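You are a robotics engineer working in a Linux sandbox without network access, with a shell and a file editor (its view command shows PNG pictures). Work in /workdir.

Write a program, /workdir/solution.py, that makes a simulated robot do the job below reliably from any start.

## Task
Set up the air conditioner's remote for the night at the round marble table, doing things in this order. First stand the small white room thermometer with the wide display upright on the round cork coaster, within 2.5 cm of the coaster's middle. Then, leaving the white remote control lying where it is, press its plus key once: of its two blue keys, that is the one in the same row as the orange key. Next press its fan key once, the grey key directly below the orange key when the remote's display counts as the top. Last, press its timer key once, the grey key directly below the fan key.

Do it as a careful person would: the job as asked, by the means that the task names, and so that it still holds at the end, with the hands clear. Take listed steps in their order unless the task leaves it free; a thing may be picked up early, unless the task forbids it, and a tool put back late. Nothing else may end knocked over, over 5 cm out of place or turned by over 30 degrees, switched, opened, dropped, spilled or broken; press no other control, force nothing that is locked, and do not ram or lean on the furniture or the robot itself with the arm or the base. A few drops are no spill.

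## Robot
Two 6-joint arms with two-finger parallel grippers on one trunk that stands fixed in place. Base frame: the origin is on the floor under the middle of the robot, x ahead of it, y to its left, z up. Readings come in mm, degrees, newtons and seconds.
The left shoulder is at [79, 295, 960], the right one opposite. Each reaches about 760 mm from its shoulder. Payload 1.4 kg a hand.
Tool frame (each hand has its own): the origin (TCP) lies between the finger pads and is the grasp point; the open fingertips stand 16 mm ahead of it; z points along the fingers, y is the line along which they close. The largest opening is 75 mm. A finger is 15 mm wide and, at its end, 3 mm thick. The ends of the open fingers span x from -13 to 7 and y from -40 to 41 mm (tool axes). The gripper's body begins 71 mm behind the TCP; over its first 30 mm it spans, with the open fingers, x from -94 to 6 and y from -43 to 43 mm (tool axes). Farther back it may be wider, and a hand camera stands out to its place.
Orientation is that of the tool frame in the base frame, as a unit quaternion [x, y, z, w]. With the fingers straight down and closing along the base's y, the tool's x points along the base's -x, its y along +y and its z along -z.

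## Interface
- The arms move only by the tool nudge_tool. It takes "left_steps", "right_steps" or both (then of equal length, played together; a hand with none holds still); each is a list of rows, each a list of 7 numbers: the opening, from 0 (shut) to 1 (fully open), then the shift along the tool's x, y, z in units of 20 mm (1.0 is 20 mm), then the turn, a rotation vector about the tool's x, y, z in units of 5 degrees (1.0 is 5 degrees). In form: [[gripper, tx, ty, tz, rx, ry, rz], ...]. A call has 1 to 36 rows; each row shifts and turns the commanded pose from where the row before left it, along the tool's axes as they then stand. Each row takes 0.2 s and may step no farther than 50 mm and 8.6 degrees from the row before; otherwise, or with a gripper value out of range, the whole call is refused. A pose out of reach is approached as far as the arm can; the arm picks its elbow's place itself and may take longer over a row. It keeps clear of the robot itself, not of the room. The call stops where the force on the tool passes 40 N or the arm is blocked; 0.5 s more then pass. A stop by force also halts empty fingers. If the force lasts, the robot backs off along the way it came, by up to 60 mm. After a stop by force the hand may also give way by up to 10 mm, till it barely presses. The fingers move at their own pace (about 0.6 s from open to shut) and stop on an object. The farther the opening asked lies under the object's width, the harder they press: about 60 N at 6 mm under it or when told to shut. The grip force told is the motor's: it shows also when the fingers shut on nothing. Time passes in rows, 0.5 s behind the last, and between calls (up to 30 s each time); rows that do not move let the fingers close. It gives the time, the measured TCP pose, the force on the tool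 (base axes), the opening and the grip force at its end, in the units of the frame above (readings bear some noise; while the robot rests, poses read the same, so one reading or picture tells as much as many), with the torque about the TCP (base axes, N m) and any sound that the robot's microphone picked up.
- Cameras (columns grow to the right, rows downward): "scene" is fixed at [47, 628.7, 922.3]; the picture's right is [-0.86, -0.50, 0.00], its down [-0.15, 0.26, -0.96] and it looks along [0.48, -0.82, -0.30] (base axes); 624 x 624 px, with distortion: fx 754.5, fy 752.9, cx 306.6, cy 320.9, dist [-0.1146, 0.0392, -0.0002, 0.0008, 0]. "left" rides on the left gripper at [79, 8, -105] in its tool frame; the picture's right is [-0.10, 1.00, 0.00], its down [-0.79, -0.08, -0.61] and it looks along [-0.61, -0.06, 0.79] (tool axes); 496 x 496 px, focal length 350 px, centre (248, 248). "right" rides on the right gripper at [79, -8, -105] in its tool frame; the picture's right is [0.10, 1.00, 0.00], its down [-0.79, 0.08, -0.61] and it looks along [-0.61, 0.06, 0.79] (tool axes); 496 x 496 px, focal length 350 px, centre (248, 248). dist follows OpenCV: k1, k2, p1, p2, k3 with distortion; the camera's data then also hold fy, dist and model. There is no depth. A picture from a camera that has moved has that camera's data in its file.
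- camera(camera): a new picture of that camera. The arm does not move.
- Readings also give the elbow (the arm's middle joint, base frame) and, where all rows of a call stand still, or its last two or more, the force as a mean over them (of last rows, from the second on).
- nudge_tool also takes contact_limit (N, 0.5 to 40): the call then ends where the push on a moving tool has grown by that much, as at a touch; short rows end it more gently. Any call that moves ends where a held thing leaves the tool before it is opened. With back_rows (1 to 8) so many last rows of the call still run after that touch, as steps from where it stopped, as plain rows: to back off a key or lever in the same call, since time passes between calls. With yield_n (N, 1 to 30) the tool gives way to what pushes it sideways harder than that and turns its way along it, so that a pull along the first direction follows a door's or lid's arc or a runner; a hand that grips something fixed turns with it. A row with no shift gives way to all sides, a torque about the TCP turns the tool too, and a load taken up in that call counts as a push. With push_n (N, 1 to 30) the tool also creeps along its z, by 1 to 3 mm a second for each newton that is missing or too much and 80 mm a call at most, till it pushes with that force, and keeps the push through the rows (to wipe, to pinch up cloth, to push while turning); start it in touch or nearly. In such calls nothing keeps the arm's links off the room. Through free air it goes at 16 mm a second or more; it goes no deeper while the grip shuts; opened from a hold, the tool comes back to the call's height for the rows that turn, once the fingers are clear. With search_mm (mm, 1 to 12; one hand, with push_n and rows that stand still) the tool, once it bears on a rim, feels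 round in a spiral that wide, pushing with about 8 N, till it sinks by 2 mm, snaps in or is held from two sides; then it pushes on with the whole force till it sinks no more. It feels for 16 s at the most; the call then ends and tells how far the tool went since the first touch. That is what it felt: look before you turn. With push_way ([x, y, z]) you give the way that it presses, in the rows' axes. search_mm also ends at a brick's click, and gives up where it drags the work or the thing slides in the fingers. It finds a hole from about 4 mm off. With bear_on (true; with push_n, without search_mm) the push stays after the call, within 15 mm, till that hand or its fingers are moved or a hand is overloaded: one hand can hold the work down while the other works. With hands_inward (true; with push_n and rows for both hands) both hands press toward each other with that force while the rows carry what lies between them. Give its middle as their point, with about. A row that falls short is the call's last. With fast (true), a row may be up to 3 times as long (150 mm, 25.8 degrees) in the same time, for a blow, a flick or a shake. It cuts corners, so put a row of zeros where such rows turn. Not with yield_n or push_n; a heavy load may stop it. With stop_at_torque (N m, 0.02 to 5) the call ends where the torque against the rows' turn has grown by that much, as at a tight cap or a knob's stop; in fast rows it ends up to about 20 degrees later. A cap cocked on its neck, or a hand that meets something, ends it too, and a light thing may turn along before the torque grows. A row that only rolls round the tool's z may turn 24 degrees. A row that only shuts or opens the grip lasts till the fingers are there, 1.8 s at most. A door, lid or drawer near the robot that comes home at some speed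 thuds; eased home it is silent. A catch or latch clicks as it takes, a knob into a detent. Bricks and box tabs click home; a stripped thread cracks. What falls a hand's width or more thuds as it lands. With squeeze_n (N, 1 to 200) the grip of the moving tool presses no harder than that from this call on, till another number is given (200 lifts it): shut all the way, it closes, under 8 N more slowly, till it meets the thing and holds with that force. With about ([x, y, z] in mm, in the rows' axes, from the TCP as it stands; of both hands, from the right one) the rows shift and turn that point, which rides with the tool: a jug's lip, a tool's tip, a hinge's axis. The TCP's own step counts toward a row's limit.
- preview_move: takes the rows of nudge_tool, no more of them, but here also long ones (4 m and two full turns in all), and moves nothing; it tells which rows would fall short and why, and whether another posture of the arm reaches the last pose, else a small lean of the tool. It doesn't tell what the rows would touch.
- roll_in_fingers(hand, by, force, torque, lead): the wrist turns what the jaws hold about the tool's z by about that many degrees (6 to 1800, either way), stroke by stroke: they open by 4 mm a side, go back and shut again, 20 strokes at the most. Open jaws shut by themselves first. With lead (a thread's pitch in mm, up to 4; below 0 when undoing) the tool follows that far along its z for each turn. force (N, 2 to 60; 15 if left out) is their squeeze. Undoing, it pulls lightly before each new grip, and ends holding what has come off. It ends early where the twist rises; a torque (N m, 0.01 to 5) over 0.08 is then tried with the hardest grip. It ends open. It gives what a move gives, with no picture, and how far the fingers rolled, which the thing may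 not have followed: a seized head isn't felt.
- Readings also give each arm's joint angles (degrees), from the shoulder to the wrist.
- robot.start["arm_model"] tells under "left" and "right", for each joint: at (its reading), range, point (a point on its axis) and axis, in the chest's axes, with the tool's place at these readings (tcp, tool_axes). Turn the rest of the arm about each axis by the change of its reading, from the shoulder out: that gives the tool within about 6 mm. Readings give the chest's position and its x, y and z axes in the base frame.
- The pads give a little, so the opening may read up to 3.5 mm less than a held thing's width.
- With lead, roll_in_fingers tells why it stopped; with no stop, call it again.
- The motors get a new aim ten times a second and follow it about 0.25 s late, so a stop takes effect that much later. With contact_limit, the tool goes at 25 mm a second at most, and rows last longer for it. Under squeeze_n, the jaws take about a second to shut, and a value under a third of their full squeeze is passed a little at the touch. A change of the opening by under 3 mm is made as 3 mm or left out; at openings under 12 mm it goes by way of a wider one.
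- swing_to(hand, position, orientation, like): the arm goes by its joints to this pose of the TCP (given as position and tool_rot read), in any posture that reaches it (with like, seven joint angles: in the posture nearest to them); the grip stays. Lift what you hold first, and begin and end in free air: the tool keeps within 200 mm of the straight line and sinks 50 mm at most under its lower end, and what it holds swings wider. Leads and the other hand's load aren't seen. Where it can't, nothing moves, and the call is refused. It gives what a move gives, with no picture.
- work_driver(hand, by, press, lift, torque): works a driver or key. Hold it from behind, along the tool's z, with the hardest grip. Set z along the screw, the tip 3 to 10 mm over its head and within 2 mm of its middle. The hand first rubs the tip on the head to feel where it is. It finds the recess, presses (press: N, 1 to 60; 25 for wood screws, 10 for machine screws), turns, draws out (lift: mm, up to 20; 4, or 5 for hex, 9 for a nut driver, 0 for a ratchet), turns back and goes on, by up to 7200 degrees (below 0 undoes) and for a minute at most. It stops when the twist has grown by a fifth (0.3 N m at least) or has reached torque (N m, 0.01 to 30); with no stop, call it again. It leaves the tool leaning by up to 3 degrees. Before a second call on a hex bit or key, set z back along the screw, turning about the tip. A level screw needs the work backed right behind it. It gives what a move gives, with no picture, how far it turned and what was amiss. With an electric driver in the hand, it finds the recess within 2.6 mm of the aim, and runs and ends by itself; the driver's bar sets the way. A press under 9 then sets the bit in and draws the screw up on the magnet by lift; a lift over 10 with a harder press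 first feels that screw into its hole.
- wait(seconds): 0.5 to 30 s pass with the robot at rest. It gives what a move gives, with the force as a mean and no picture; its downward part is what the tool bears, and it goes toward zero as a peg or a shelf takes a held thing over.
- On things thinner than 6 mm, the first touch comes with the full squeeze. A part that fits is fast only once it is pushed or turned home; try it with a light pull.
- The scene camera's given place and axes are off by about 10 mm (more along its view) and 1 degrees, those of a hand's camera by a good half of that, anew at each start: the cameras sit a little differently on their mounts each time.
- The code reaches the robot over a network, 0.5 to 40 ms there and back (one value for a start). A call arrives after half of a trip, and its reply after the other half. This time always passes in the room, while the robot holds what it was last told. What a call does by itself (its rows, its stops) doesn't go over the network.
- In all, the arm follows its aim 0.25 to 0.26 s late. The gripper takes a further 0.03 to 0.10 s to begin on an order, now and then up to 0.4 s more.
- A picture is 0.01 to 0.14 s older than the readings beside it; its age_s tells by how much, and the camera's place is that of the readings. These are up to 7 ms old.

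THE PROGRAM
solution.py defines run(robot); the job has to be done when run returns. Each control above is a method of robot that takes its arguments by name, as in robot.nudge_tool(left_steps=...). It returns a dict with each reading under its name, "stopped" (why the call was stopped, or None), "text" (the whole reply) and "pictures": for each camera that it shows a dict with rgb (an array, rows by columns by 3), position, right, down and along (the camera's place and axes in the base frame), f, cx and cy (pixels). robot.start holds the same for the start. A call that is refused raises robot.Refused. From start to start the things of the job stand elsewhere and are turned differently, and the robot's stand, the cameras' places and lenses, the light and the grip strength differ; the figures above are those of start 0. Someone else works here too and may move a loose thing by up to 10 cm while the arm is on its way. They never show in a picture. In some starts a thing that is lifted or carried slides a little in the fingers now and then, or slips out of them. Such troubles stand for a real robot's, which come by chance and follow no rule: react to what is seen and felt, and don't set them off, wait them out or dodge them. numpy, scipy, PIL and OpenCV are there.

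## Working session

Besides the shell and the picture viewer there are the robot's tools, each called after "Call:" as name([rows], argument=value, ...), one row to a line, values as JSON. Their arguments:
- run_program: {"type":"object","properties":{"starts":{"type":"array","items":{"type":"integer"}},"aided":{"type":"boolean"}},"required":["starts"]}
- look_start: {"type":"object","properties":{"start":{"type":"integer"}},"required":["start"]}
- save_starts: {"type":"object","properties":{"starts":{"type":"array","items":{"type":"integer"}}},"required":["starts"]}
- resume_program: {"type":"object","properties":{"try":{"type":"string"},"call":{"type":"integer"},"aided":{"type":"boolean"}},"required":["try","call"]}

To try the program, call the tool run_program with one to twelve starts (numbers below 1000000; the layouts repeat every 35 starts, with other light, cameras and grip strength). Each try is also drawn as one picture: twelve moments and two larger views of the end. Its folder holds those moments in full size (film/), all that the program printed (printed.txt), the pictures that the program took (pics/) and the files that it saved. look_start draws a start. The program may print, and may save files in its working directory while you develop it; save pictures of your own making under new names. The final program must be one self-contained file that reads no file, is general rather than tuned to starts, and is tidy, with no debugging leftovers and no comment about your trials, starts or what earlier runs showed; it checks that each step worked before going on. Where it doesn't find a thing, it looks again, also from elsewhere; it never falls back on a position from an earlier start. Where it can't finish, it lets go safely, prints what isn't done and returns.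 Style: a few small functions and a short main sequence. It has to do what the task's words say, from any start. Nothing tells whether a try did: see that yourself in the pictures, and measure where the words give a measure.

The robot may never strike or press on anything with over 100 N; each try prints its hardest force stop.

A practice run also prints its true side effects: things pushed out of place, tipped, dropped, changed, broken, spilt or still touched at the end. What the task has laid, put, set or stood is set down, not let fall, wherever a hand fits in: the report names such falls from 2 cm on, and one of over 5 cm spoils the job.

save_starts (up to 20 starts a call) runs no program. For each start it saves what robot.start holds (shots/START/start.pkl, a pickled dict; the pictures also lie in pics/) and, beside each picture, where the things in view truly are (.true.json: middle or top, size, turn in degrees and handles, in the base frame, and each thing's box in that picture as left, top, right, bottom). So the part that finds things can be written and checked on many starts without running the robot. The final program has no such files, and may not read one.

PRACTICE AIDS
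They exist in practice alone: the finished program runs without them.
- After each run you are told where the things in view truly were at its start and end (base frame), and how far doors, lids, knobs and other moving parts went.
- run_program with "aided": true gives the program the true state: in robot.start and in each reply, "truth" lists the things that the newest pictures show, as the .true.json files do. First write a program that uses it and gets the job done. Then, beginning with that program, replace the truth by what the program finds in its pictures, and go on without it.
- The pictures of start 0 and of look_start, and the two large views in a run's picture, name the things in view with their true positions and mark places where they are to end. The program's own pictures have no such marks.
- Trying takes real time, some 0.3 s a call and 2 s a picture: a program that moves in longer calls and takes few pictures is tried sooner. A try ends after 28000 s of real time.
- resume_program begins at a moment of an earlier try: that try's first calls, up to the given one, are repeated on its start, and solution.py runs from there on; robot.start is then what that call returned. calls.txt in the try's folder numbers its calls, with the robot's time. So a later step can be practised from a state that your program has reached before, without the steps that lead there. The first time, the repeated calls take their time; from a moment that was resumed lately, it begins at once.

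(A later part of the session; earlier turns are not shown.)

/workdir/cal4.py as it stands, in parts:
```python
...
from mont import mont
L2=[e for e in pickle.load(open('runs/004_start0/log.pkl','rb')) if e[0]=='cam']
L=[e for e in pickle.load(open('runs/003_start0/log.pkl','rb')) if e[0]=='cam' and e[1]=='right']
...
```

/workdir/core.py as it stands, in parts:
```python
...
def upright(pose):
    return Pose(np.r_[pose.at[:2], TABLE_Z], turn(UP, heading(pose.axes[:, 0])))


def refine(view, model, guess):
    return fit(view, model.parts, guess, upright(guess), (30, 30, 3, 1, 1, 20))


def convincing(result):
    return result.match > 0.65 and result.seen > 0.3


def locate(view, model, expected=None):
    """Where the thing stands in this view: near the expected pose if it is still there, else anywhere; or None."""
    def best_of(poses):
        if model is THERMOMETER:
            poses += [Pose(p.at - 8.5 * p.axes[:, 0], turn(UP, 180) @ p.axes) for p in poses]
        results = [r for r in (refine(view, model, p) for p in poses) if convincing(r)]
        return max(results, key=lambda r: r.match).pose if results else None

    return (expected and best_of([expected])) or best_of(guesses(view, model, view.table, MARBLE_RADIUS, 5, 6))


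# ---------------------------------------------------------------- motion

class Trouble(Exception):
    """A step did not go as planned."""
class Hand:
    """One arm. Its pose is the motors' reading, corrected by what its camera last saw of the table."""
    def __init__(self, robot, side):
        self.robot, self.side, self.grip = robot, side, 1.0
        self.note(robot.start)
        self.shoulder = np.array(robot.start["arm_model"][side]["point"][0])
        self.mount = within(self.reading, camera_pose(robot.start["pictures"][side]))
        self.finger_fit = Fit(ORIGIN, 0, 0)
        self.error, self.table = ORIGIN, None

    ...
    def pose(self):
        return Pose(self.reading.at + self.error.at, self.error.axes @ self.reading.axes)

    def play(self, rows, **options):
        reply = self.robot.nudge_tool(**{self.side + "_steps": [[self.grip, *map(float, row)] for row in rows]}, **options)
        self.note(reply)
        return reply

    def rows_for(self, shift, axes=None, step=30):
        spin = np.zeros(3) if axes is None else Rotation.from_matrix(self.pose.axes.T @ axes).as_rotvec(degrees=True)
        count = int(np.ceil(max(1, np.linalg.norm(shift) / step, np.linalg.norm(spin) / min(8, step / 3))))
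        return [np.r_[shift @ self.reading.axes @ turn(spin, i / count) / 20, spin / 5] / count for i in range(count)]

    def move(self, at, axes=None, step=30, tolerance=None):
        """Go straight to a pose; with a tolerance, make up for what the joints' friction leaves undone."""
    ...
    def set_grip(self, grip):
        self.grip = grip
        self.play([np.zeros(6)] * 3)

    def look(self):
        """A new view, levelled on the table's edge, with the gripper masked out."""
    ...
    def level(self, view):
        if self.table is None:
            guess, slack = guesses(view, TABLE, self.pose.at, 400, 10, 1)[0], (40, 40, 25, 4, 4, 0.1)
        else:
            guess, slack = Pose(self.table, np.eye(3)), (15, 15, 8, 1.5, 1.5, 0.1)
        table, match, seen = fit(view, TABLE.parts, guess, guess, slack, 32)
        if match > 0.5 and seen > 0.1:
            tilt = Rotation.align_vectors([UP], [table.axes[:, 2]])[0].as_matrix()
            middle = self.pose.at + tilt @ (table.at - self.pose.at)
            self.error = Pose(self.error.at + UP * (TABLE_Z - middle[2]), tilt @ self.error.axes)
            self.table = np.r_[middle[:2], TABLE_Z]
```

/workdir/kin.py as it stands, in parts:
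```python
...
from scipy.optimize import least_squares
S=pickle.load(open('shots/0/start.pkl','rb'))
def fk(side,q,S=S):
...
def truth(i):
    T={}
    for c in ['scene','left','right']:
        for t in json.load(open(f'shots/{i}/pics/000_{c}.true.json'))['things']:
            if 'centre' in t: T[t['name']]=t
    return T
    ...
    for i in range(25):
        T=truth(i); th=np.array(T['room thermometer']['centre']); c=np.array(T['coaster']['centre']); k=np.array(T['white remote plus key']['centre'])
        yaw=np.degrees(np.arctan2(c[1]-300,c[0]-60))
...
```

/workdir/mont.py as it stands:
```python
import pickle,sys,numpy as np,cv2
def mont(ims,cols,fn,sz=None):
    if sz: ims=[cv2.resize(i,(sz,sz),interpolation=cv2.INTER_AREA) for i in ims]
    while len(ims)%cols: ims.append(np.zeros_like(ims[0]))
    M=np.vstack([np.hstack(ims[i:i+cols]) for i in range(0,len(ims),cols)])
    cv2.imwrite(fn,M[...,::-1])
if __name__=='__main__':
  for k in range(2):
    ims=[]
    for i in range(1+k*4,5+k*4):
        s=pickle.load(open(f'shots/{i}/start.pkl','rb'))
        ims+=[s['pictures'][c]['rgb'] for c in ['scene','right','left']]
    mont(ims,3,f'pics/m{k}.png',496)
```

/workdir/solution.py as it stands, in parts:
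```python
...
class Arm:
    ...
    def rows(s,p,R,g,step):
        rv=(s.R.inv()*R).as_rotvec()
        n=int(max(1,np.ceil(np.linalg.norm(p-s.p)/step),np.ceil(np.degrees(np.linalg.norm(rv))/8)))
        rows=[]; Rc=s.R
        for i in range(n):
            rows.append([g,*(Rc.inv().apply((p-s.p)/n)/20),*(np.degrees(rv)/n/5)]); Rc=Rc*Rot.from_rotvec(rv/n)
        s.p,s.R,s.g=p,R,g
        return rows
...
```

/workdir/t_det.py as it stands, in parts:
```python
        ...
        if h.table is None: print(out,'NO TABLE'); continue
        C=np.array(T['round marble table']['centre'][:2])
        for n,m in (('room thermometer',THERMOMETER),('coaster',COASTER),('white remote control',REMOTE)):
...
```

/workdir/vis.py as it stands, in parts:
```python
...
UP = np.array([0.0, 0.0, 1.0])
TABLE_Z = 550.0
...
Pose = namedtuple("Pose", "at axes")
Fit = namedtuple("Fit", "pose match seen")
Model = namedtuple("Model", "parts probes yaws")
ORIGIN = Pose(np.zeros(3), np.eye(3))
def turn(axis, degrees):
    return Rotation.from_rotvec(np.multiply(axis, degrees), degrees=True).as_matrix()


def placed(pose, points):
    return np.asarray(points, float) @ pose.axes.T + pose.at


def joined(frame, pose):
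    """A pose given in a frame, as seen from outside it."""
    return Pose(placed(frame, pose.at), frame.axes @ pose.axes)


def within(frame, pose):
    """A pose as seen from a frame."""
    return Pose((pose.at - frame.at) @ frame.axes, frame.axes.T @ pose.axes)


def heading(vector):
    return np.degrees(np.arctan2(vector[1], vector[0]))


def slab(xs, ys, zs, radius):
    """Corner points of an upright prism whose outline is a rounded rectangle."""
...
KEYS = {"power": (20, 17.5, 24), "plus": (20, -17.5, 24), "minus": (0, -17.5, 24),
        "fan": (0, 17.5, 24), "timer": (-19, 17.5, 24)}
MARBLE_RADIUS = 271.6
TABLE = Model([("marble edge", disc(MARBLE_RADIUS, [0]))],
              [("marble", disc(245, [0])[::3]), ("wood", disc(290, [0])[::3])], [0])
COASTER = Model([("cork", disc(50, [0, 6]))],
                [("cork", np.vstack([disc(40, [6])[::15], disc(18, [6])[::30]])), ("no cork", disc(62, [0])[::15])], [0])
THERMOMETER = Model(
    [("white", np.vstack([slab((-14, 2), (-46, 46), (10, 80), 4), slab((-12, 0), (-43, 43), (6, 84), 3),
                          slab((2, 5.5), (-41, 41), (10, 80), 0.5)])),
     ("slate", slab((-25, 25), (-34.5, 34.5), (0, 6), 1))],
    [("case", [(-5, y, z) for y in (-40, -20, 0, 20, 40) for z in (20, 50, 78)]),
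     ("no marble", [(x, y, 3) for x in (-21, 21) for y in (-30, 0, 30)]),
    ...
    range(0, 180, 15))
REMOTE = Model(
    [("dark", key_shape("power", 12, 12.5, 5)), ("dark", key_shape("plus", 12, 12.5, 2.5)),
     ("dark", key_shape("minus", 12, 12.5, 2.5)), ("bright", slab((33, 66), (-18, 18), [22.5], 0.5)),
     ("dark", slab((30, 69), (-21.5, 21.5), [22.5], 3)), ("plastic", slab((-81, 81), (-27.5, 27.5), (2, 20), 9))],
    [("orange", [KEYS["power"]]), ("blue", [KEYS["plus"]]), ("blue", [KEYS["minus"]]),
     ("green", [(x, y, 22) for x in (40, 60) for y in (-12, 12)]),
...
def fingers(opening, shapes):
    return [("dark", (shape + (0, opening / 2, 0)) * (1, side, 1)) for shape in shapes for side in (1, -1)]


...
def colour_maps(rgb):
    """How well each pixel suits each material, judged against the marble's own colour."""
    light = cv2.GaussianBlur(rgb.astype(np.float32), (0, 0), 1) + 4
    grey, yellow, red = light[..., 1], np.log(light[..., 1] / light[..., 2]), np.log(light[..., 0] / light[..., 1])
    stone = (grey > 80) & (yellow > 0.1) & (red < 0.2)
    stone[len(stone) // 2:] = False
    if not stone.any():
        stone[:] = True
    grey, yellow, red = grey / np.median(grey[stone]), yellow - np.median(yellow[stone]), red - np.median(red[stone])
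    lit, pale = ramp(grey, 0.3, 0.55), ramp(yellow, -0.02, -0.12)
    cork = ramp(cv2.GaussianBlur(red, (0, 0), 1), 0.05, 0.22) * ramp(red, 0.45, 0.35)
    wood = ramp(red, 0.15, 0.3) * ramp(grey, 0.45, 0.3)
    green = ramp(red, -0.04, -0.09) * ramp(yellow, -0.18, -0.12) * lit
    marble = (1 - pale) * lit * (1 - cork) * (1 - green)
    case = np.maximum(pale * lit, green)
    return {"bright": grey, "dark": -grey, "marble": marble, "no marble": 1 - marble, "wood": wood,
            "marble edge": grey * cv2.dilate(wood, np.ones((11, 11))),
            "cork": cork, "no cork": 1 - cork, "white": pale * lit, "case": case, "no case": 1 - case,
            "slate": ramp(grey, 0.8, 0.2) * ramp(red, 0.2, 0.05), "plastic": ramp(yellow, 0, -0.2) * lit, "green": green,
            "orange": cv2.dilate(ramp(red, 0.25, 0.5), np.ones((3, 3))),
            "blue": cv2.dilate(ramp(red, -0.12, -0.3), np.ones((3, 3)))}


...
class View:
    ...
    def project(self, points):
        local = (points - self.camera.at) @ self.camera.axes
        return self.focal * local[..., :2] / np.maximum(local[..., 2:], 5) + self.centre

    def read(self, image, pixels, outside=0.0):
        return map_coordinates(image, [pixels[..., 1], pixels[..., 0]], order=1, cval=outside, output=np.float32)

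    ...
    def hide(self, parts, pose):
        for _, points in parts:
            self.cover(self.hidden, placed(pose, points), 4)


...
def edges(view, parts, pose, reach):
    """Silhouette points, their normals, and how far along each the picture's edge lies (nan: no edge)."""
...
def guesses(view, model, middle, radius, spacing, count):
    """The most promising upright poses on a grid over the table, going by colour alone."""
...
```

View /workdir/pics/m1.png

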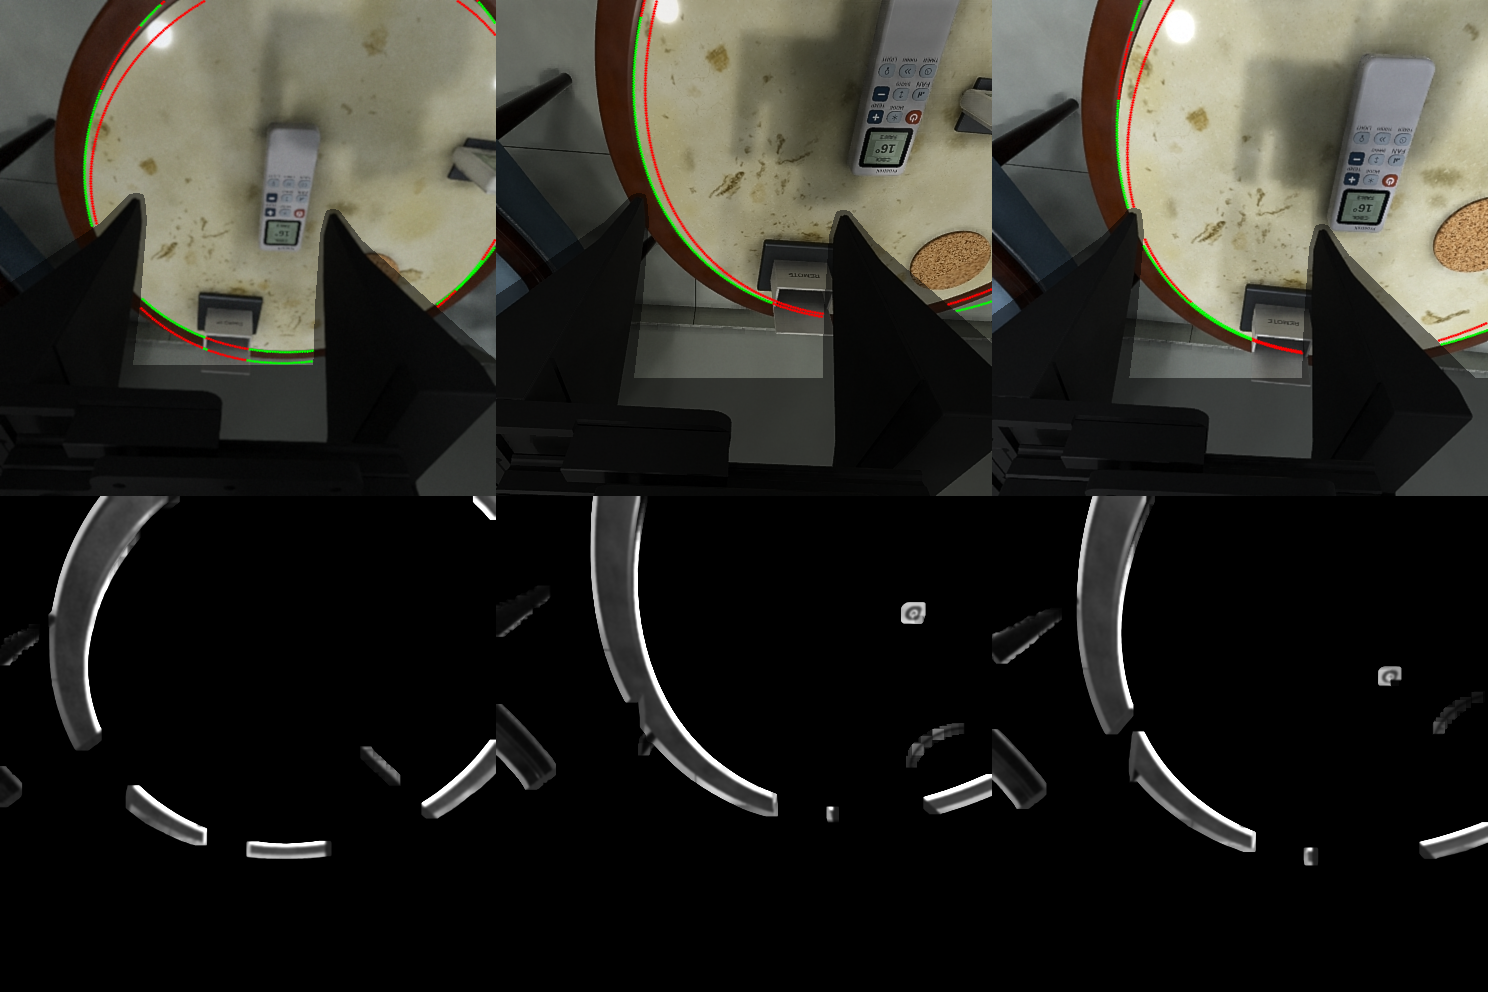

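```bash
cd /workdir; python3 - <<'E'
s=open('vis.py').read()
s=s.replace('''            "marble edge": grey * cv2.dilate(wood, np.ones((11, 11))),
''','''            "marble edge": np.where(border, grey, np.nan),
''')
s=s.replace('''    case = np.maximum(pale * lit, green)
''','''    case = np.maximum(pale * lit, green)
    border = np.minimum(cv2.dilate(wood, np.ones((13, 13))), cv2.dilate(marble, np.ones((13, 13)))) > 0.5
''')
open('vis.py','w').write(s)
E
cat vis.py hand.py > core.py; python3 t_det.py
```

```text
0l tab 0.99/0.26 [2.  2.9] 3 | 0.93/0.72 o0.29 [9.6 3.1] z-1 y-3 | 1.00/0.46 o0.00 [ 6.5 -7.9] z-2 y2 | 1.00/0.38 o0.42 [-0.6  0.8] z2 y1 1.1s
0r tab 0.83/0.42 [-0.4  0.3] -2 | none 0.36/0.72 | none 0.43/0.17 | 0.90/0.83 o0.17 [1.2 2.6] z-4 y3 1.0s
1l tab 0.97/0.22 [ 0.6 -0.4] -2 | 0.67/0.73 o0.23 [ 1.8 -2.2] z-4 y-1 | 1.00/1.00 o0.00 [ 6.5 -6.3] z-7 y0 | 0.86/0.63 o0.22 [-1.1  2.1] z-0 y3 0.9s
1r tab 0.82/0.23 [ 0.7 -0.2] 2 | 0.66/0.56 o0.17 [ -43.2 -123.6] z1 y95 | 1.00/0.84 o0.00 [0.4 4.4] z-4 y3 | 0.78/0.83 o0.06 [-0.2  0.4] z1 y5 0.9s
2l tab 0.98/0.39 [0.6 0.2] 0 | 0.91/0.70 o0.52 [-2.3 -2.6] z-3 y2 | 1.00/0.70 o0.00 [-1.5 -0.9] z-3 y-3 | 0.99/0.74 o0.18 [ 1.6 -1.9] z-2 y5 0.9s
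2r tab 1.00/0.19 [-1.8  2.5] -2 | none 0.30/0.56 | 1.00/0.32 o0.20 [-1.5 -0.2] z-0 y1 | 1.00/0.82 o0.00 [ 1.7 -0.2] z-3 y5 1.0s
3l tab 0.93/0.26 [-1.1 -2.2] -0 | none 0.30/0.63 | 1.00/1.00 o0.21 [ 3.  -2.6] z-7 y3 | 0.94/0.59 o0.20 [-0.8  0.3] z0 y4 0.9s
3r tab 0.90/0.36 [-0.6  1. ] -2 | none 0.42/0.58 | none 0.63/0.27 | 0.83/0.73 o0.43 [3.6 1.5] z-5 y6 0.9s
4l tab 1.00/0.29 [-0.3 -1.2] -1 | 0.81/0.74 o0.21 [2.4 5.2] z-3 y-2 | 1.00/1.00 o0.14 [11.  -6.6] z-6 y1 | 0.87/0.61 o0.12 [-1.2  2.8] z-1 y1 1.0s
4r tab 0.84/0.40 [-1.8 -0.4] -2 | 0.80/0.77 o0.37 [1.3 2.7] z-3 y-0 | none 0.50/0.20 | 0.91/0.82 o0.10 [1.3 2. ] z-4 y3 0.9s
5l tab 1.00/0.31 [ 0.3 -4.2] 0 | 0.85/0.72 o0.38 [ 3.6 -1.4] z-5 y-1 | 1.00/1.00 o0.20 [ 5.2 -4.5] z-6 y4 | 0.98/0.64 o0.00 [ 0.2 -0.3] z-2 y3 0.9s
5r tab 0.80/0.28 [ 0.9 -1.2] -10 | none 0.53/0.58 | none 0.50/0.19 | 0.90/0.73 o0.00 [ 5.9 -2.5] z-10 y5 1.2s
6l tab 0.96/0.24 [-1.  -0.4] -2 | 0.81/0.82 o0.52 [ 3.6 -0.8] z-2 y179 | 1.00/1.00 o0.00 [ 3.7 -2.5] z-7 y-2 | 0.97/0.73 o0.20 [-0.1  1.1] z-1 y3 1.7s
6r tab 0.79/0.24 [-1.7  0.5] -5 | none 0.53/0.73 | 1.00/0.52 o0.00 [ 0.8 -1.2] z-3 y-1 | 0.78/0.90 o0.14 [ 3.6 -0.2] z-6 y4 1.0s
7l tab 1.00/0.29 [-3.9 -3.5] -1 | 0.75/0.73 o0.49 [3.3 5.1] z-2 y-3 | 1.00/1.00 o0.21 [ 9.1 -4.7] z-6 y0 | 0.93/0.80 o0.15 [-0.5  2. ] z-2 y1 0.9s
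7r tab 0.91/0.24 [0.6 0.4] -2 | none 0.51/0.43 | 1.00/0.38 o0.06 [ 5.9 -2.4] z-1 y-4 | 0.85/0.82 o0.10 [-0.5  4.4] z-3 y1 0.9s
8l tab 1.00/0.32 [ 0.3 -2.5] -1 | 0.79/0.71 o0.24 [-0.7 -3.2] z-2 y1 | 1.00/0.72 o0.00 [ 0.9 -2.6] z-4 y-2 | 0.99/0.72 o0.17 [ 1.6 -1.6] z-3 y4 0.9s
8r tab 0.89/0.28 [1.1 0.1] -2 | 0.68/0.73 o0.56 [  29.5 -152.5] z1 y89 | 1.00/0.83 o0.00 [ 8.6 -7.9] z-4 y0 | 0.76/0.84 o0.12 [-0.3  4.6] z-5 y-0 1.0s
9l tab 0.96/0.22 [1.3 3.1] -2 | 0.97/0.33 o0.35 [5.3 6.3] z1 y-3 | 1.00/1.00 o0.00 [ 8.1 -5.5] z-7 y3 | none 0.97/0.09 0.9s
9r tab 0.80/0.22 [-0.7 -1.9] -1 | none 0.52/0.76 | 1.00/0.50 o0.19 [-2.1  3.3] z-3 y-3 | 0.83/0.93 o0.03 [2.8 1.3] z-3 y5 1.0s
10l tab 0.97/0.13 [0.8 0.6] -1 | none 0.44/0.21 | 1.00/0.61 o0.18 [-1.4  1.7] z-4 y6 | none 0.27/0.08 0.9s
10r tab 0.76/0.23 [5.2 0.2] -36 | none 0.60/0.66 | 1.00/0.47 o0.28 [  6.6 -12.5] z0 y-1 | 0.77/0.79 o0.21 [ 21.2 -16.6] z-19 y8 1.1s
11l tab 1.00/0.39 [1.1 1.8] 0 | 0.74/0.59 o0.08 [ 1.3 -2.9] z-3 y-0 | 1.00/0.66 o0.00 [ 2.8 -3.6] z-3 y2 | 0.87/0.42 o0.15 [ 0.5 -0.5] z1 y4 1.1s
11r tab 0.96/0.28 [ 0.5 -4.3] 1 | none 0.58/0.50 | 1.00/0.48 o0.18 [ 3.1 -0.9] z-1 y0 | 0.84/0.60 o0.27 [1.2 3.1] z-2 y4 1.0s
12l tab 0.99/0.35 [-1.2 -0.9] -1 | none 0.60/0.80 | 1.00/0.96 o0.00 [ 7.3 -4.1] z-6 y2 | 0.94/0.75 o0.19 [-0.3  1.4] z-3 y0 1.0s
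12r tab 0.90/0.26 [1.9 2.8] -2 | 0.67/0.73 o0.21 [ 96.2 -83.1] z1 y97 | 1.00/0.59 o0.00 [-6.3  2.5] z-3 y1 | 0.85/0.88 o0.18 [ 3.1 -1.1] z-4 y7 1.1s
13l tab 0.98/0.24 [0.2 3.6] -8 | 0.97/0.72 o0.58 [4.5 1.4] z4 y-2 | 1.00/1.00 o0.04 [ 8.6 -7.6] z-2 y1 | 0.93/0.64 o0.67 [ 1.3 -2.2] z7 y2 1.7s
13r tab 0.89/0.24 [-1.4  1.5] -1 | none 0.51/0.56 | none 0.80/0.27 | 0.94/0.65 o0.17 [8.  5.1] z-12 y3 1.1s
14l tab 1.00/0.30 [2.4 3.6] 1 | 0.71/0.78 o0.35 [ 1.  -5.1] z-5 y179 | 1.00/0.47 o0.16 [-1.2 -3. ] z-2 y-2 | 0.88/0.62 o0.18 [ 0.1 -0.2] z-1 y4 0.9s
14r tab 0.73/0.24 [-0.9  2.9] -3 | none 0.60/0.73 | 1.00/0.68 o0.00 [3.1 1.1] z-5 y-1 | 0.79/0.90 o0.00 [1.4 2. ] z-5 y3 1.1s
15l tab 1.00/0.21 [1.6 0.2] -3 | none 0.65/0.82 | 1.00/1.00 o0.00 [-4.5  4.9] z-7 y2 | 0.88/0.63 o0.22 [ 1.2 -1.1] z1 y8 1.0s
15r tab 0.89/0.25 [-0.7  0.6] -3 | none 0.48/0.57 | 1.00/0.70 o0.18 [-1.5  1.9] z-3 y-1 | 0.97/0.93 o0.15 [2.3 0. ] z-5 y5 0.9s
16l tab 0.95/0.24 [-0.5 -2.9] 1 | 0.75/0.75 o0.33 [8.2 2.8] z-1 y-3 | none 0.83/0.28 | none 0.23/0.34 0.9s
16r tab 0.78/0.31 [-0.9  1.4] -3 | none 0.55/0.58 | none 0.25/0.42 | 0.96/0.86 o0.27 [2.8 1.6] z-5 y3 0.9s
17l tab 1.00/0.30 [1.5 0.4] -1 | 0.94/0.46 o0.53 [-3.1 -9.5] z-0 y2 | 1.00/1.00 o0.00 [-3.1 -5.2] z-6 y-5 | 1.00/0.73 o0.00 [ 2.6 -2.9] z-3 y6 0.9s
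17r tab 0.85/0.32 [ 1.4 -3.8] -5 | none 0.47/0.79 | 1.00/0.84 o0.00 [-5.4 -5.1] z-6 y-3 | 0.97/0.85 o0.17 [ 8.2 -2.9] z-8 y9 0.9s
18l tab 1.00/0.33 [1.  0.3] -0 | 0.88/0.71 o0.50 [ 1.2 -1.9] z-4 y0 | 1.00/0.90 o0.00 [ 3.4 -2.9] z-5 y-2 | 0.99/0.76 o0.00 [ 2.3 -1.1] z-3 y4 0.9s
18r tab 0.75/0.24 [-0.8  5.5] -2 | none 0.64/0.74 | 1.00/0.44 o0.15 [0.1 1.2] z-1 y-0 | 0.80/0.89 o0.27 [2.5 0.5] z-4 y5 0.9s
19l tab 0.98/0.29 [2.4 3.9] 3 | 0.81/0.62 o0.28 [ 0.8 -2.7] z-2 y1 | 1.00/0.51 o0.15 [ 0.8 -3.2] z-2 y0 | 0.98/0.42 o0.13 [-0.  -0.3] z1 y4 0.9s
19r tab 0.88/0.27 [-0.8  1.3] -7 | none 0.50/0.77 | 1.00/0.50 o0.24 [ 7.3 -9.3] z-1 y-1 | 0.95/0.88 o0.14 [3.2 0.1] z-7 y2 0.9s
20l tab 0.99/0.34 [ 2.3 -1.4] -1 | 0.89/0.70 o0.26 [-4.1 -6.4] z-5 y5 | 1.00/0.99 o0.22 [-4.8  5. ] z-6 y-1 | 0.92/0.66 o0.10 [ 4.  -4.5] z-2 y8 0.9s
20r tab 0.81/0.26 [0.7 0.2] -8 | none 0.47/0.76 | 1.00/0.96 o0.04 [2.8 2.4] z-6 y3 | 0.81/0.83 o0.13 [ 7.6 -3.3] z-9 y6 0.9s
21l tab 0.91/0.23 [ 0.6 -0.8] 3 | 0.76/0.58 o0.19 [-11.3  -3.5] z-0 y-180 | 0.99/0.85 o0.00 [ 2.9 -4. ] z-5 y-1 | 0.91/0.32 o0.13 [ 1.1 -1.4] z1 y4 0.9s
21r tab 0.90/0.35 [1.  3.8] -3 | none 0.62/0.54 | 1.00/0.43 o0.17 [ 5.6 -4.9] z-1 y-3 | 0.99/0.86 o0.12 [4.5 3. ] z-7 y2 0.9s
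22l tab 0.92/0.26 [-0.3 -4.1] 1 | 0.73/0.71 o0.52 [ 0.9 -3.6] z-4 y0 | 0.95/1.00 o0.00 [ 3.1 -3.4] z-4 y-0 | 0.97/0.69 o0.19 [-1.9  0.5] z2 y4 0.9s
22r tab 0.89/0.16 [ 0.9 -2.1] -6 | none 0.61/0.47 | 0.97/0.37 o0.27 [-6.9  5.4] z-1 y-1 | 0.81/0.72 o0.05 [ 3.8 -4.9] z-2 y7 0.9s
23l tab 0.89/0.29 [-1.   2.4] -3 | 0.97/0.69 o0.26 [ 0.1 -2.4] z-2 y-1 | 0.99/1.00 o0.00 [ 4.3 -4.6] z-3 y-2 | 0.99/0.76 o0.21 [-0.3  0.5] z-3 y3 0.9s
23r tab 0.81/0.25 [-0.  -3.3] 1 | none 0.65/0.65 | 0.95/0.48 o0.00 [-7.9  6.4] z-0 y0 | 0.76/0.85 o0.13 [3.4 1.6] z-5 y6 0.9s
24l tab 1.00/0.46 [2.1 0.8] 0 | 0.91/0.66 o0.13 [ 5.2 -0.5] z-5 y1 | 1.00/1.00 o0.07 [ 6.8 -3.7] z-5 y2 | 0.92/0.55 o0.54 [1.5 0.2] z-1 y3 0.9s
24r tab 0.94/0.52 [0.5 0.7] -2 | none 0.35/0.79 | 1.00/1.00 o0.00 [6.2 1.5] z-6 y0 | none 0.49/0.22 0.9s
```

```bash
cd /workdir; sed -i 's/(40, 40, 25, 4, 4, 0.1)/(40, 40, 8, 4, 4, 0.1)/' hand.py; cat vis.py hand.py > core.py; cat > t_th.py <<'E'
from core import *
import core,pickle,dbg
from mont import mont
from kin import truth
class Fake:
    def __init__(s,st): s.start=st; s.cur=st
    def camera(s,camera): return s.cur
ims=[]
def show(h,v,rgb,T):
    d=np.array(T['room thermometer']['centre'][:2])-T['round marble table']['centre'][:2]
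    g=Pose(np.r_[h.table[:2]+d,550],np.eye(3)); r=refine(v,THERMOMETER,g); r=refine(v,THERMOMETER,r.pose)
    uv=v.project(placed(r.pose,np.vstack([p for _,p in THERMOMETER.parts]))); m=(uv.max(0)+uv.min(0))/2; s=240/(max(np.ptp(uv,axis=0))/2+8)
    A=np.array([[s,0,240-s*m[0]],[0,s,240-s*m[1]]]); im=cv2.warpAffine(rgb,A,(480,480),flags=cv2.INTER_CUBIC); im=(255*(im/255.)**.7).astype(np.uint8)
    pts,n,gp,_=edges(v,THERMOMETER.parts,r.pose,3)
    for p,gg,nn in zip(v.project(pts),gp,n):
        q=p*s+A[:,2]; cv2.circle(im,tuple(int(a) for a in q),2,(0,255,0) if abs(gg)<1.6 else (255,0,0) if np.isfinite(gg) else (0,0,255),-1)
    cv2.putText(im,f'{r.match:.2f} z{r.pose.at[2]-550:.1f}',(5,20),0,.6,(255,255,0),2); ims.append(im)
for i in (1,12,15,6,22):
    s=pickle.load(open(f'shots/{i}/start.pkl','rb')); h=Hand(Fake(s),'left'); v=h.look(); show(h,v,s['pictures']['left']['rgb'],truth(i))
L=[e for e in pickle.load(open('runs/004_start0/log.pkl','rb')) if e[0]=='cam' and e[1]=='left']
s=pickle.load(open(f'shots/0/start.pkl','rb')); f=Fake(s); h=Hand(f,'left'); h.look()
for k in range(5):
    f.cur=L[k][2]; v=h.look(); print(Rotation.from_matrix(h.error.axes).as_rotvec(degrees=True).round(1),h.error.at.round(1),h.table.round(1))
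    if k!=2: show(h,v,L[k][2]['pictures']['left']['rgb'],truth(0))
mont(ims,3,'pics/m1.png')
E
python3 t_th.py
```

```text
[1.4 2.1 0. ] [ 0.   0.  -0.3] [532.4 -49.8 550. ]
[ 1.7  4.8 -0. ] [ 0.   0.  -2.5] [533.4 -41.  550. ]
[ 1.7  4.8 -0. ] [ 0.   0.  -2.5] [533.4 -41.  550. ]
[ 1.2  6.7 -0.1] [ 0.   0.  -7.6] [537.3 -31.8 550. ]
[ 1.3  5.8 -0. ] [ 0.   0.  -4.2] [535.5 -39.2 550. ]
```

View /workdir/pics/m1.png

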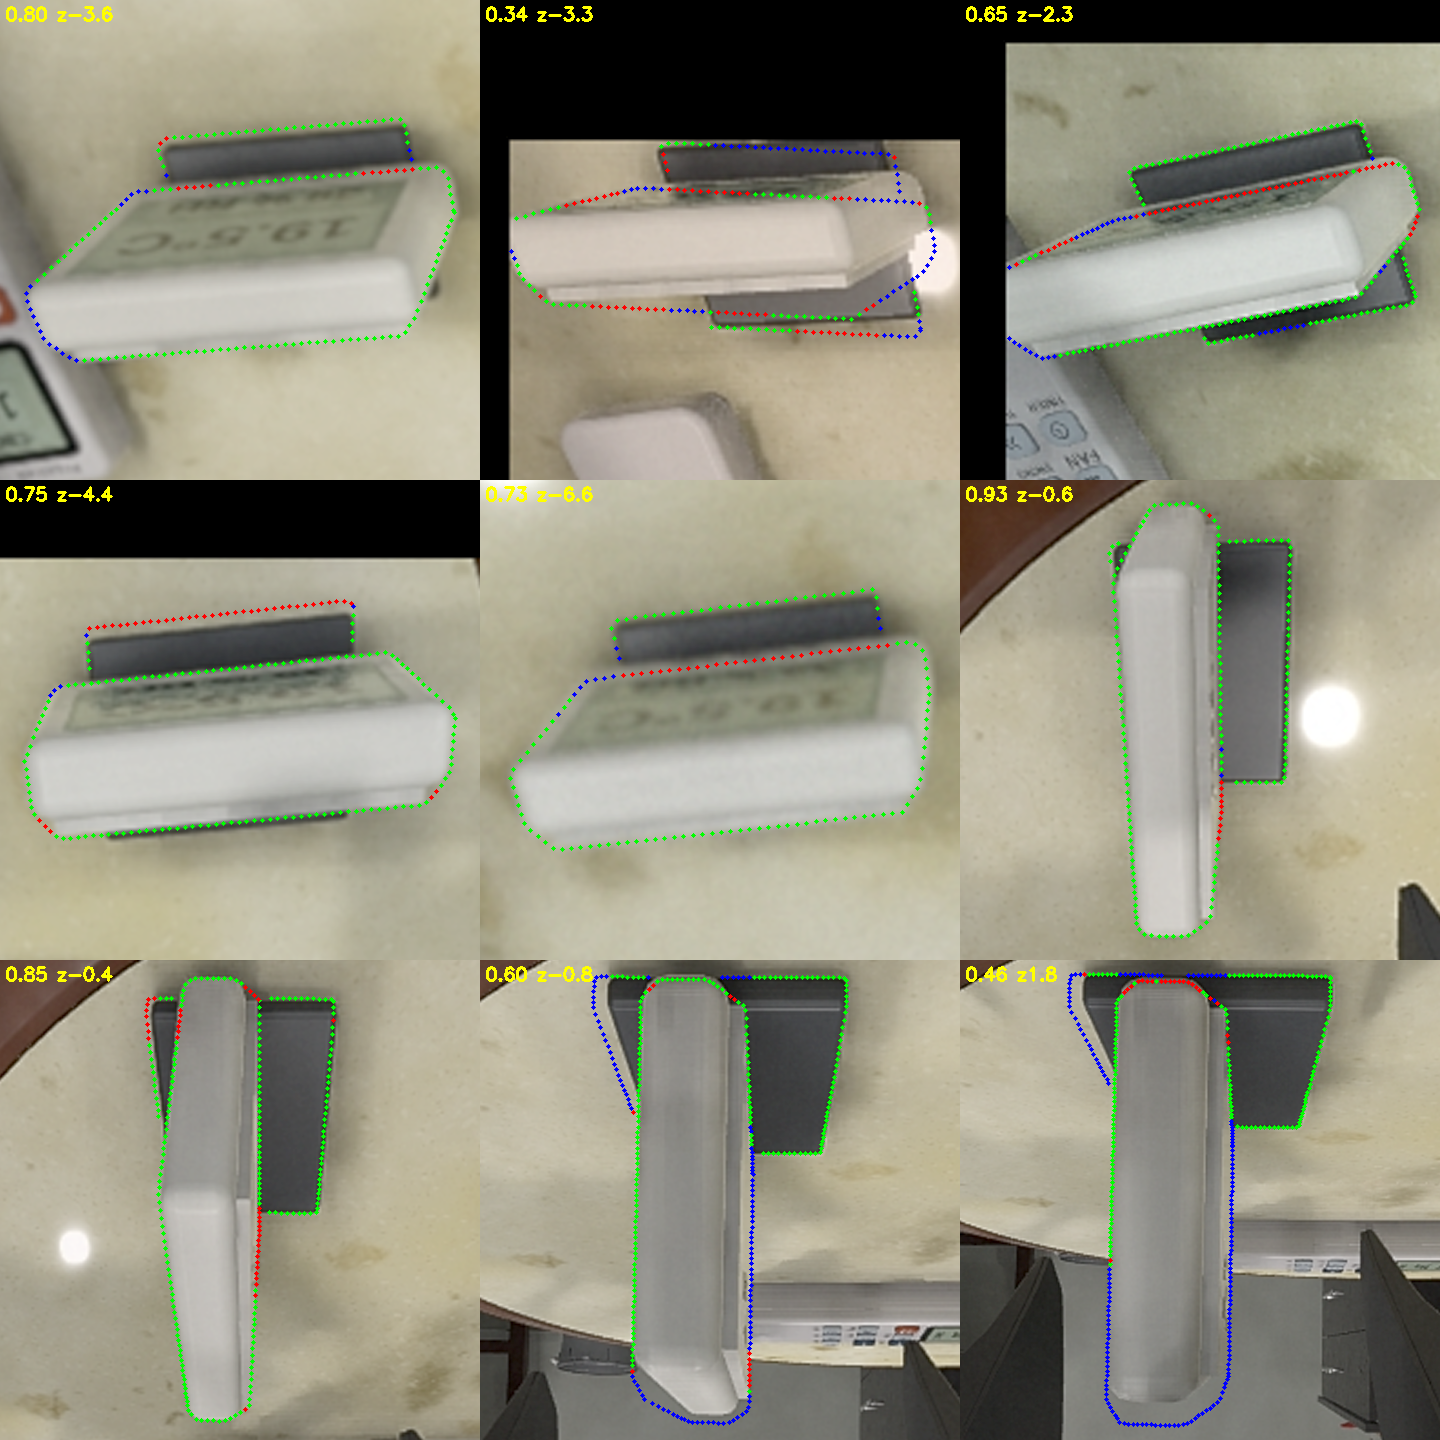

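```bash
cd /workdir; python3 - <<'E'
s=open('vis.py').read()
s=s.replace('"parts probes yaws"','"name parts probes yaws"')
s=s.replace('TABLE = Model([','TABLE = Model("table", [').replace('COASTER = Model([','COASTER = Model("coaster", [').replace('THERMOMETER = Model(\n','THERMOMETER = Model(\n    "thermometer",\n').replace('REMOTE = Model(\n','REMOTE = Model(\n    "remote",\n')
s=s.replace('slab((-25, 25), (-34.5, 34.5), (0, 6), 1)','slab((-22.5, 25), (-34.5, 34.5), (0, 6), 1)')
open('vis.py','w').write(s)
s=open('hand.py').read()
a=s.index('def refine'); b=s.index('# ---------------------------------------------------------------- motion')
s=s[:a]+'''def refine(view, model, guess):
    return fit(view, model.parts, guess, upright(guess), (30, 30, 3, 1, 1, 20))


def locate(view, model, expected=None):
    """Where the thing stands in this view, or None. Near the expected pose, less of it has to show."""
    poses = guesses(view, model, view.table, MARBLE_RADIUS, 5, 6) + ([expected] if expected else [])
    if model is THERMOMETER:
        poses += [Pose(p.at - 8.5 * p.axes[:, 0], turn(UP, 180) @ p.axes) for p in poses]
    results = [refine(view, model, pose) for pose in poses]
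    for pose, match, seen in sorted(results, key=lambda r: -r.match):
        known = expected and np.linalg.norm(pose.at - expected.at) < 35
        if seen > 0.25 and match > (0.4 if known else 0.7):
            return pose
    return None


'''+s[b:]
open('hand.py','w').write(s)
E
cat > steps.py <<'E'


def aim(direction, lean):
    """Tool axes with the fingers down, leaning by so many degrees toward a compass direction."""
    return turn(UP, direction) @ turn((0, 1, 0), 180 - lean)


def flat(direction):
    return turn(UP, direction)[:, 0]


def angle_between(a, b):
    return np.degrees(np.arccos(np.clip(a @ b, -1, 1)))


def park(hand):
    hand.move(hand.table + (-130, 200 if hand.side == "left" else -200, 290), aim(0, 0))


LOOKOUTS = [(-100, 100, 0, -15), (20, 100, 0, 0), (-170, 120, 0, -20), (-60, 0, -30, -10), (-40, 200, 0, -10), (-60, -80, -45, 0)]


def survey(hand, models):
    """Look over the table from one place after another until all these things are found."""
    mirror = 1 if hand.side == "left" else -1
    found = {}
    for x, y, direction, lean in LOOKOUTS:
        hand.move(hand.table + (x, mirror * y, 290), aim(mirror * direction, lean))
        view = hand.look()
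        for model in models:
            found[model.name] = locate(view, model) or found.get(model.name)
        if all(found.values()):
            return list(found.values())
    raise Trouble("can't find the " + " or the ".join(name for name in found if not found[name]))


# ---------------------------------------------------------------- the thermometer

GRIP_POINT = (-4.3, 0, 64)
GRIP_LEAN = 50


def grasp(hand, thermometer):
    """Close in on the thermometer along its edge, looking at every stop, and take it by its faces."""
    for back, rise, tolerance in ((105, 72, None), (65, 42, None), (28, 15, 3), (5, 0, 2), (5, 0, 1.5)):
        edge = thermometer.axes[:, 1]
        direction = heading(edge * np.sign(edge @ (thermometer.at - hand.shoulder)))
        hand.move(placed(thermometer, GRIP_POINT) - back * flat(direction) + rise * UP, aim(direction, GRIP_LEAN),
                  step=30 if back > 100 else 15, tolerance=tolerance)
        seen = locate(hand.look(), THERMOMETER, thermometer)
        if seen is None or (back < 60 and np.linalg.norm(seen.at - thermometer.at) > 20):
            raise Trouble("the thermometer is no longer where it was")
        thermometer = seen
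    hand.set_grip(0.5)
    hand.set_grip(0)
    if not 14 < hand.opening < 26:
        raise Trouble("the fingers missed the thermometer")
    return within(hand.pose, thermometer)


def watch_load(hand, held):
    """Look at the held thermometer; gives the view and how the thermometer now sits in the fingers."""
    if hand.opening < 12:
        raise Trouble("the thermometer slipped out")
    expected = joined(hand.pose, held)
    view = hand.look()
    expected = joined(hand.pose, held)
    result = fit(view, THERMOMETER.parts, expected, expected, (8, 8, 8, 5, 5, 5), 24)
    if result.match > 0.3:
        held = within(hand.pose, result.pose)
    view.hide(THERMOMETER.parts, joined(hand.pose, held))
    return view, held


def carry_to(hand, held, foot, direction=None, tolerance=None):
    """Bring the held thermometer's foot to a place, upright, with the hand pointing in that direction."""
    load = joined(hand.pose, held)
    swing = 0 if direction is None else direction - heading(hand.pose.axes[:, 2])
    tool = joined(Pose(foot, turn(UP, swing) @ upright(load).axes), within(held, ORIGIN))
    hand.move(*tool, step=14, tolerance=tolerance)


def clear_of(remote, point):
    """The nearest place at which the carried thermometer keeps clear of the remote."""
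    along = np.clip((point - remote.at) @ remote.axes[:, 0], -55, 55)
    away = (point - placed(remote, (along, 0, 0))) * (1, 1, 0)
    return point + away * max(0, 100 / np.linalg.norm(away) - 1)


def place(hand, held, coaster, remote):
    """Carry the thermometer low over the table, find the coaster again, and set it down in the middle."""
    start = joined(hand.pose, held).at
    carry_to(hand, held, np.r_[start[:2], TABLE_Z + 20], tolerance=4)
    _, held = watch_load(hand, held)
    direction = heading(coaster.at - hand.shoulder)
    start, end = joined(hand.pose, held).at, coaster.at - 70 * flat(direction) + 22 * UP
    first = heading(hand.pose.axes[:, 2])
    for share in (0, 0.35, 0.7, 1):
        point = start + share * (end - start)
        carry_to(hand, held, clear_of(remote, np.r_[point[:2], TABLE_Z + 22]), first + share * (direction - first))
        view, held = watch_load(hand, held)
    for back, rise, tolerance in ((25, 22, None), (2, 18, 2.5), (2, 12, 2.5)):
        coaster = locate(view, COASTER, coaster)
        if coaster is None:
            raise Trouble("the coaster is no longer where it was")
        direction = heading(coaster.at - hand.shoulder)
        carry_to(hand, held, coaster.at - back * flat(direction) + rise * UP, direction, tolerance)
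        view, held = watch_load(hand, held)
    coaster = locate(view, COASTER, coaster) or coaster
    lower(hand, joined(hand.pose, held).at[2] - coaster.at[2] - 6)
    return coaster, joined(hand.pose, held)


def lower(hand, gap):
    """Go down in small steps till the thing in the hand bears on what is under it."""
    top = hand.reading.at[2]
    for _ in range(int(gap / 3) + 6):
        before = hand.reading.at[2]
        hand.move(hand.pose.at - 3 * UP)
        if before - hand.reading.at[2] < 1.2 and top - hand.reading.at[2] > gap - 4:
            return


def let_go(hand):
    hand.set_grip(0.45)
    hand.set_grip(1)
    hand.move(hand.pose.at - 65 * flat(heading(hand.pose.axes[:, 2])) + 48 * UP, step=15)


def stand_thermometer(hand):
    thermometer, coaster, remote = survey(hand, [THERMOMETER, COASTER, REMOTE])
    held = grasp(hand, thermometer)
    coaster, thermometer = place(hand, held, coaster, remote)
    let_go(hand)
    view = hand.look()
    thermometer = locate(view, THERMOMETER, thermometer)
    view.hide(THERMOMETER.parts, thermometer)
    coaster = locate(view, COASTER, coaster)
    print("offset", (thermometer.at - coaster.at).round(1))
    hand.move(hand.pose.at + 100 * UP)


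# ---------------------------------------------------------------- the keys

PRESS_POINT = (6, 0, 16)


def hover(hand, remote, key):
    """Bring the fingertip to just over a key, correcting by what the camera sees at each stop."""
    for rise in (45, 25, 14, 9, 7):
        target = placed(remote, KEYS[key])
        axes = aim(heading(target - hand.shoulder), 30)
        if rise > 40:
            hand.move(target + rise * UP - axes @ PRESS_POINT, axes)
        else:
            hand.move(hand.pose.at + target + rise * UP - placed(hand.pose, PRESS_POINT), step=10, tolerance=1.0 if rise < 20 else None)
        remote = locate(hand.look(), REMOTE, remote)
        print(key, rise, ((placed(hand.pose, PRESS_POINT) - remote.at) @ remote.axes - KEYS[key]).round(1))
    return remote


def press(hand, remote, key, depth):
    remote = hover(hand, remote, key)
    gap = placed(hand.pose, PRESS_POINT)[2] - placed(remote, KEYS[key])[2]
    reply = hand.play(hand.rows_for(-UP * (gap + depth), step=4) + [np.zeros(6)])
    remote = locate(hand.look(), REMOTE, remote)
    print("PRESSED", key, depth, reply.get("heard"), ((placed(hand.pose, PRESS_POINT) - remote.at) @ remote.axes - KEYS[key]).round(1))
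    reply = hand.play(hand.rows_for(UP * (depth + 35), step=30))
    print("up", reply.get("heard"))
    return remote


def run(robot):
    left, right = Hand(robot, "left"), Hand(robot, "right")
    left.look(), right.look()
    park(right)
    stand_thermometer(left)
    park(left)
    remote, = survey(right, [REMOTE])
    right.set_grip(0)
    for key, depth in (("plus", 3), ("plus", 6), ("fan", 9), ("timer", 12)):
        remote = press(right, remote, key, depth)
    right.move(right.pose.at + 60 * UP)
    right.set_grip(1)
    survey(right, [REMOTE])
E
cat > tail.py <<'E'


# ======== dev harness
import pickle as _pk, traceback as _tb
_run, _fit, _locate = run, fit, locate
_LOG, _LOOKS = [], []
np.set_printoptions(suppress=True, precision=1, linewidth=200)
_look = Hand.look
def _l(self):
    before = dict(side=self.side, mount=tuple(self.mount), finger_fit=(tuple(self.finger_fit.pose), *self.finger_fit[1:]), error=tuple(self.error), table=self.table, opening=self.opening)
    v = _look(self)
    import sys
    _LOOKS.append(dict(before, reply=_LOG[-1], where=sys._getframe(1).f_code.co_name, camera=tuple(v.camera), tool=tuple(self.pose), found={}))
    print(f'  look{len(_LOOKS)-1} {self.side} {_LOOKS[-1]["where"]} tcp {self.pose.at} err {Rotation.from_matrix(self.error.axes).as_rotvec(degrees=True)[:2]} dz {self.error.at[2]:.1f} tab {_F.get("table","")} fing {self.finger_fit.pose.at} {self.finger_fit.match:.2f}')
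    return v
Hand.look = _l
_F = {}; _R = []
def fit(view, parts, *a, **k):
    r = _fit(view, parts, *a, **k)
    import sys
    if parts is TABLE.parts: _F['table'] = f'{r.match:.2f}/{r.seen:.2f}'
    if sys._getframe(1).f_code.co_name == 'watch_load':
        _LOOKS[-1]['found']['thermometer'] = tuple(r.pose)
        print(f'     held {r.match:.2f}/{r.seen:.2f} at {r.pose.at} up {r.pose.axes[:2,2]*57.3} moved {r.pose.at-a[1].at}')
    _R.append(r); return r
def locate(view, model, *a, **k):
    _R.clear(); p = _locate(view, model, *a, **k)
    if p is None: print(f'     {model.name} NONE', [f'{r.match:.2f}/{r.seen:.2f}' for r in sorted(_R, key=lambda r: -r.match)[:3]])
    else:
        r = [r for r in _R if r.pose is p]; _LOOKS[-1]['found'][model.name] = tuple(p)
        print(f'     {model.name}', f'{r[0].match:.2f}/{r[0].seen:.2f}' if r else '', f'at {p.at} yaw {heading(p.axes[:,0]):.1f} up {p.axes[:2,2]*57.3}')
    return p
class _Robot:
    def __init__(s, r): s.r = r; s.start = r.start; s.Refused = r.Refused
    def __getattr__(s, n):
        def call(**k):
            o = getattr(s.r, n)(**k); _LOG.append(o)
            if n == 'nudge_tool':
                side = 'left' if 'left_steps' in k else 'right'; rows = np.array(k[side + '_steps'])
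                Rm = Rotation.from_quat(o[side + '_tool_rot']).as_matrix()
                print(f'    mv {side[0]} n{len(rows)} ~{Rm @ rows[:,1:4].sum(0)*20} -> {np.array(o[side+"_position"])} F {o[side+"_force"]} w {o[side+"_width"]} el {o[side+"_joint angles"][3]:.0f} t {o["time"]}', o['stopped'] or '', 'HEARD ' + str(o['heard']) if 'heard' in o else '')
            return o
        return call
def run(robot):
    try: _run(_Robot(robot))
    except Exception: _tb.print_exc(); print(_tb.format_exc())
    _pk.dump(dict(start=robot.start, looks=_LOOKS), open('looks.pkl', 'wb'))
    print('\n' * 40 + '.' * 3000)
E
sed -i "s/    print('\\\\n' \* 40 + '.' \* 3000)//" tail.py
cat > build.sh <<'E'
cat vis.py hand.py steps.py > core.py; cat core.py tail.py > solution.py; python3 -c "import solution"
E
sh build.sh
```

```text
(no output)
```

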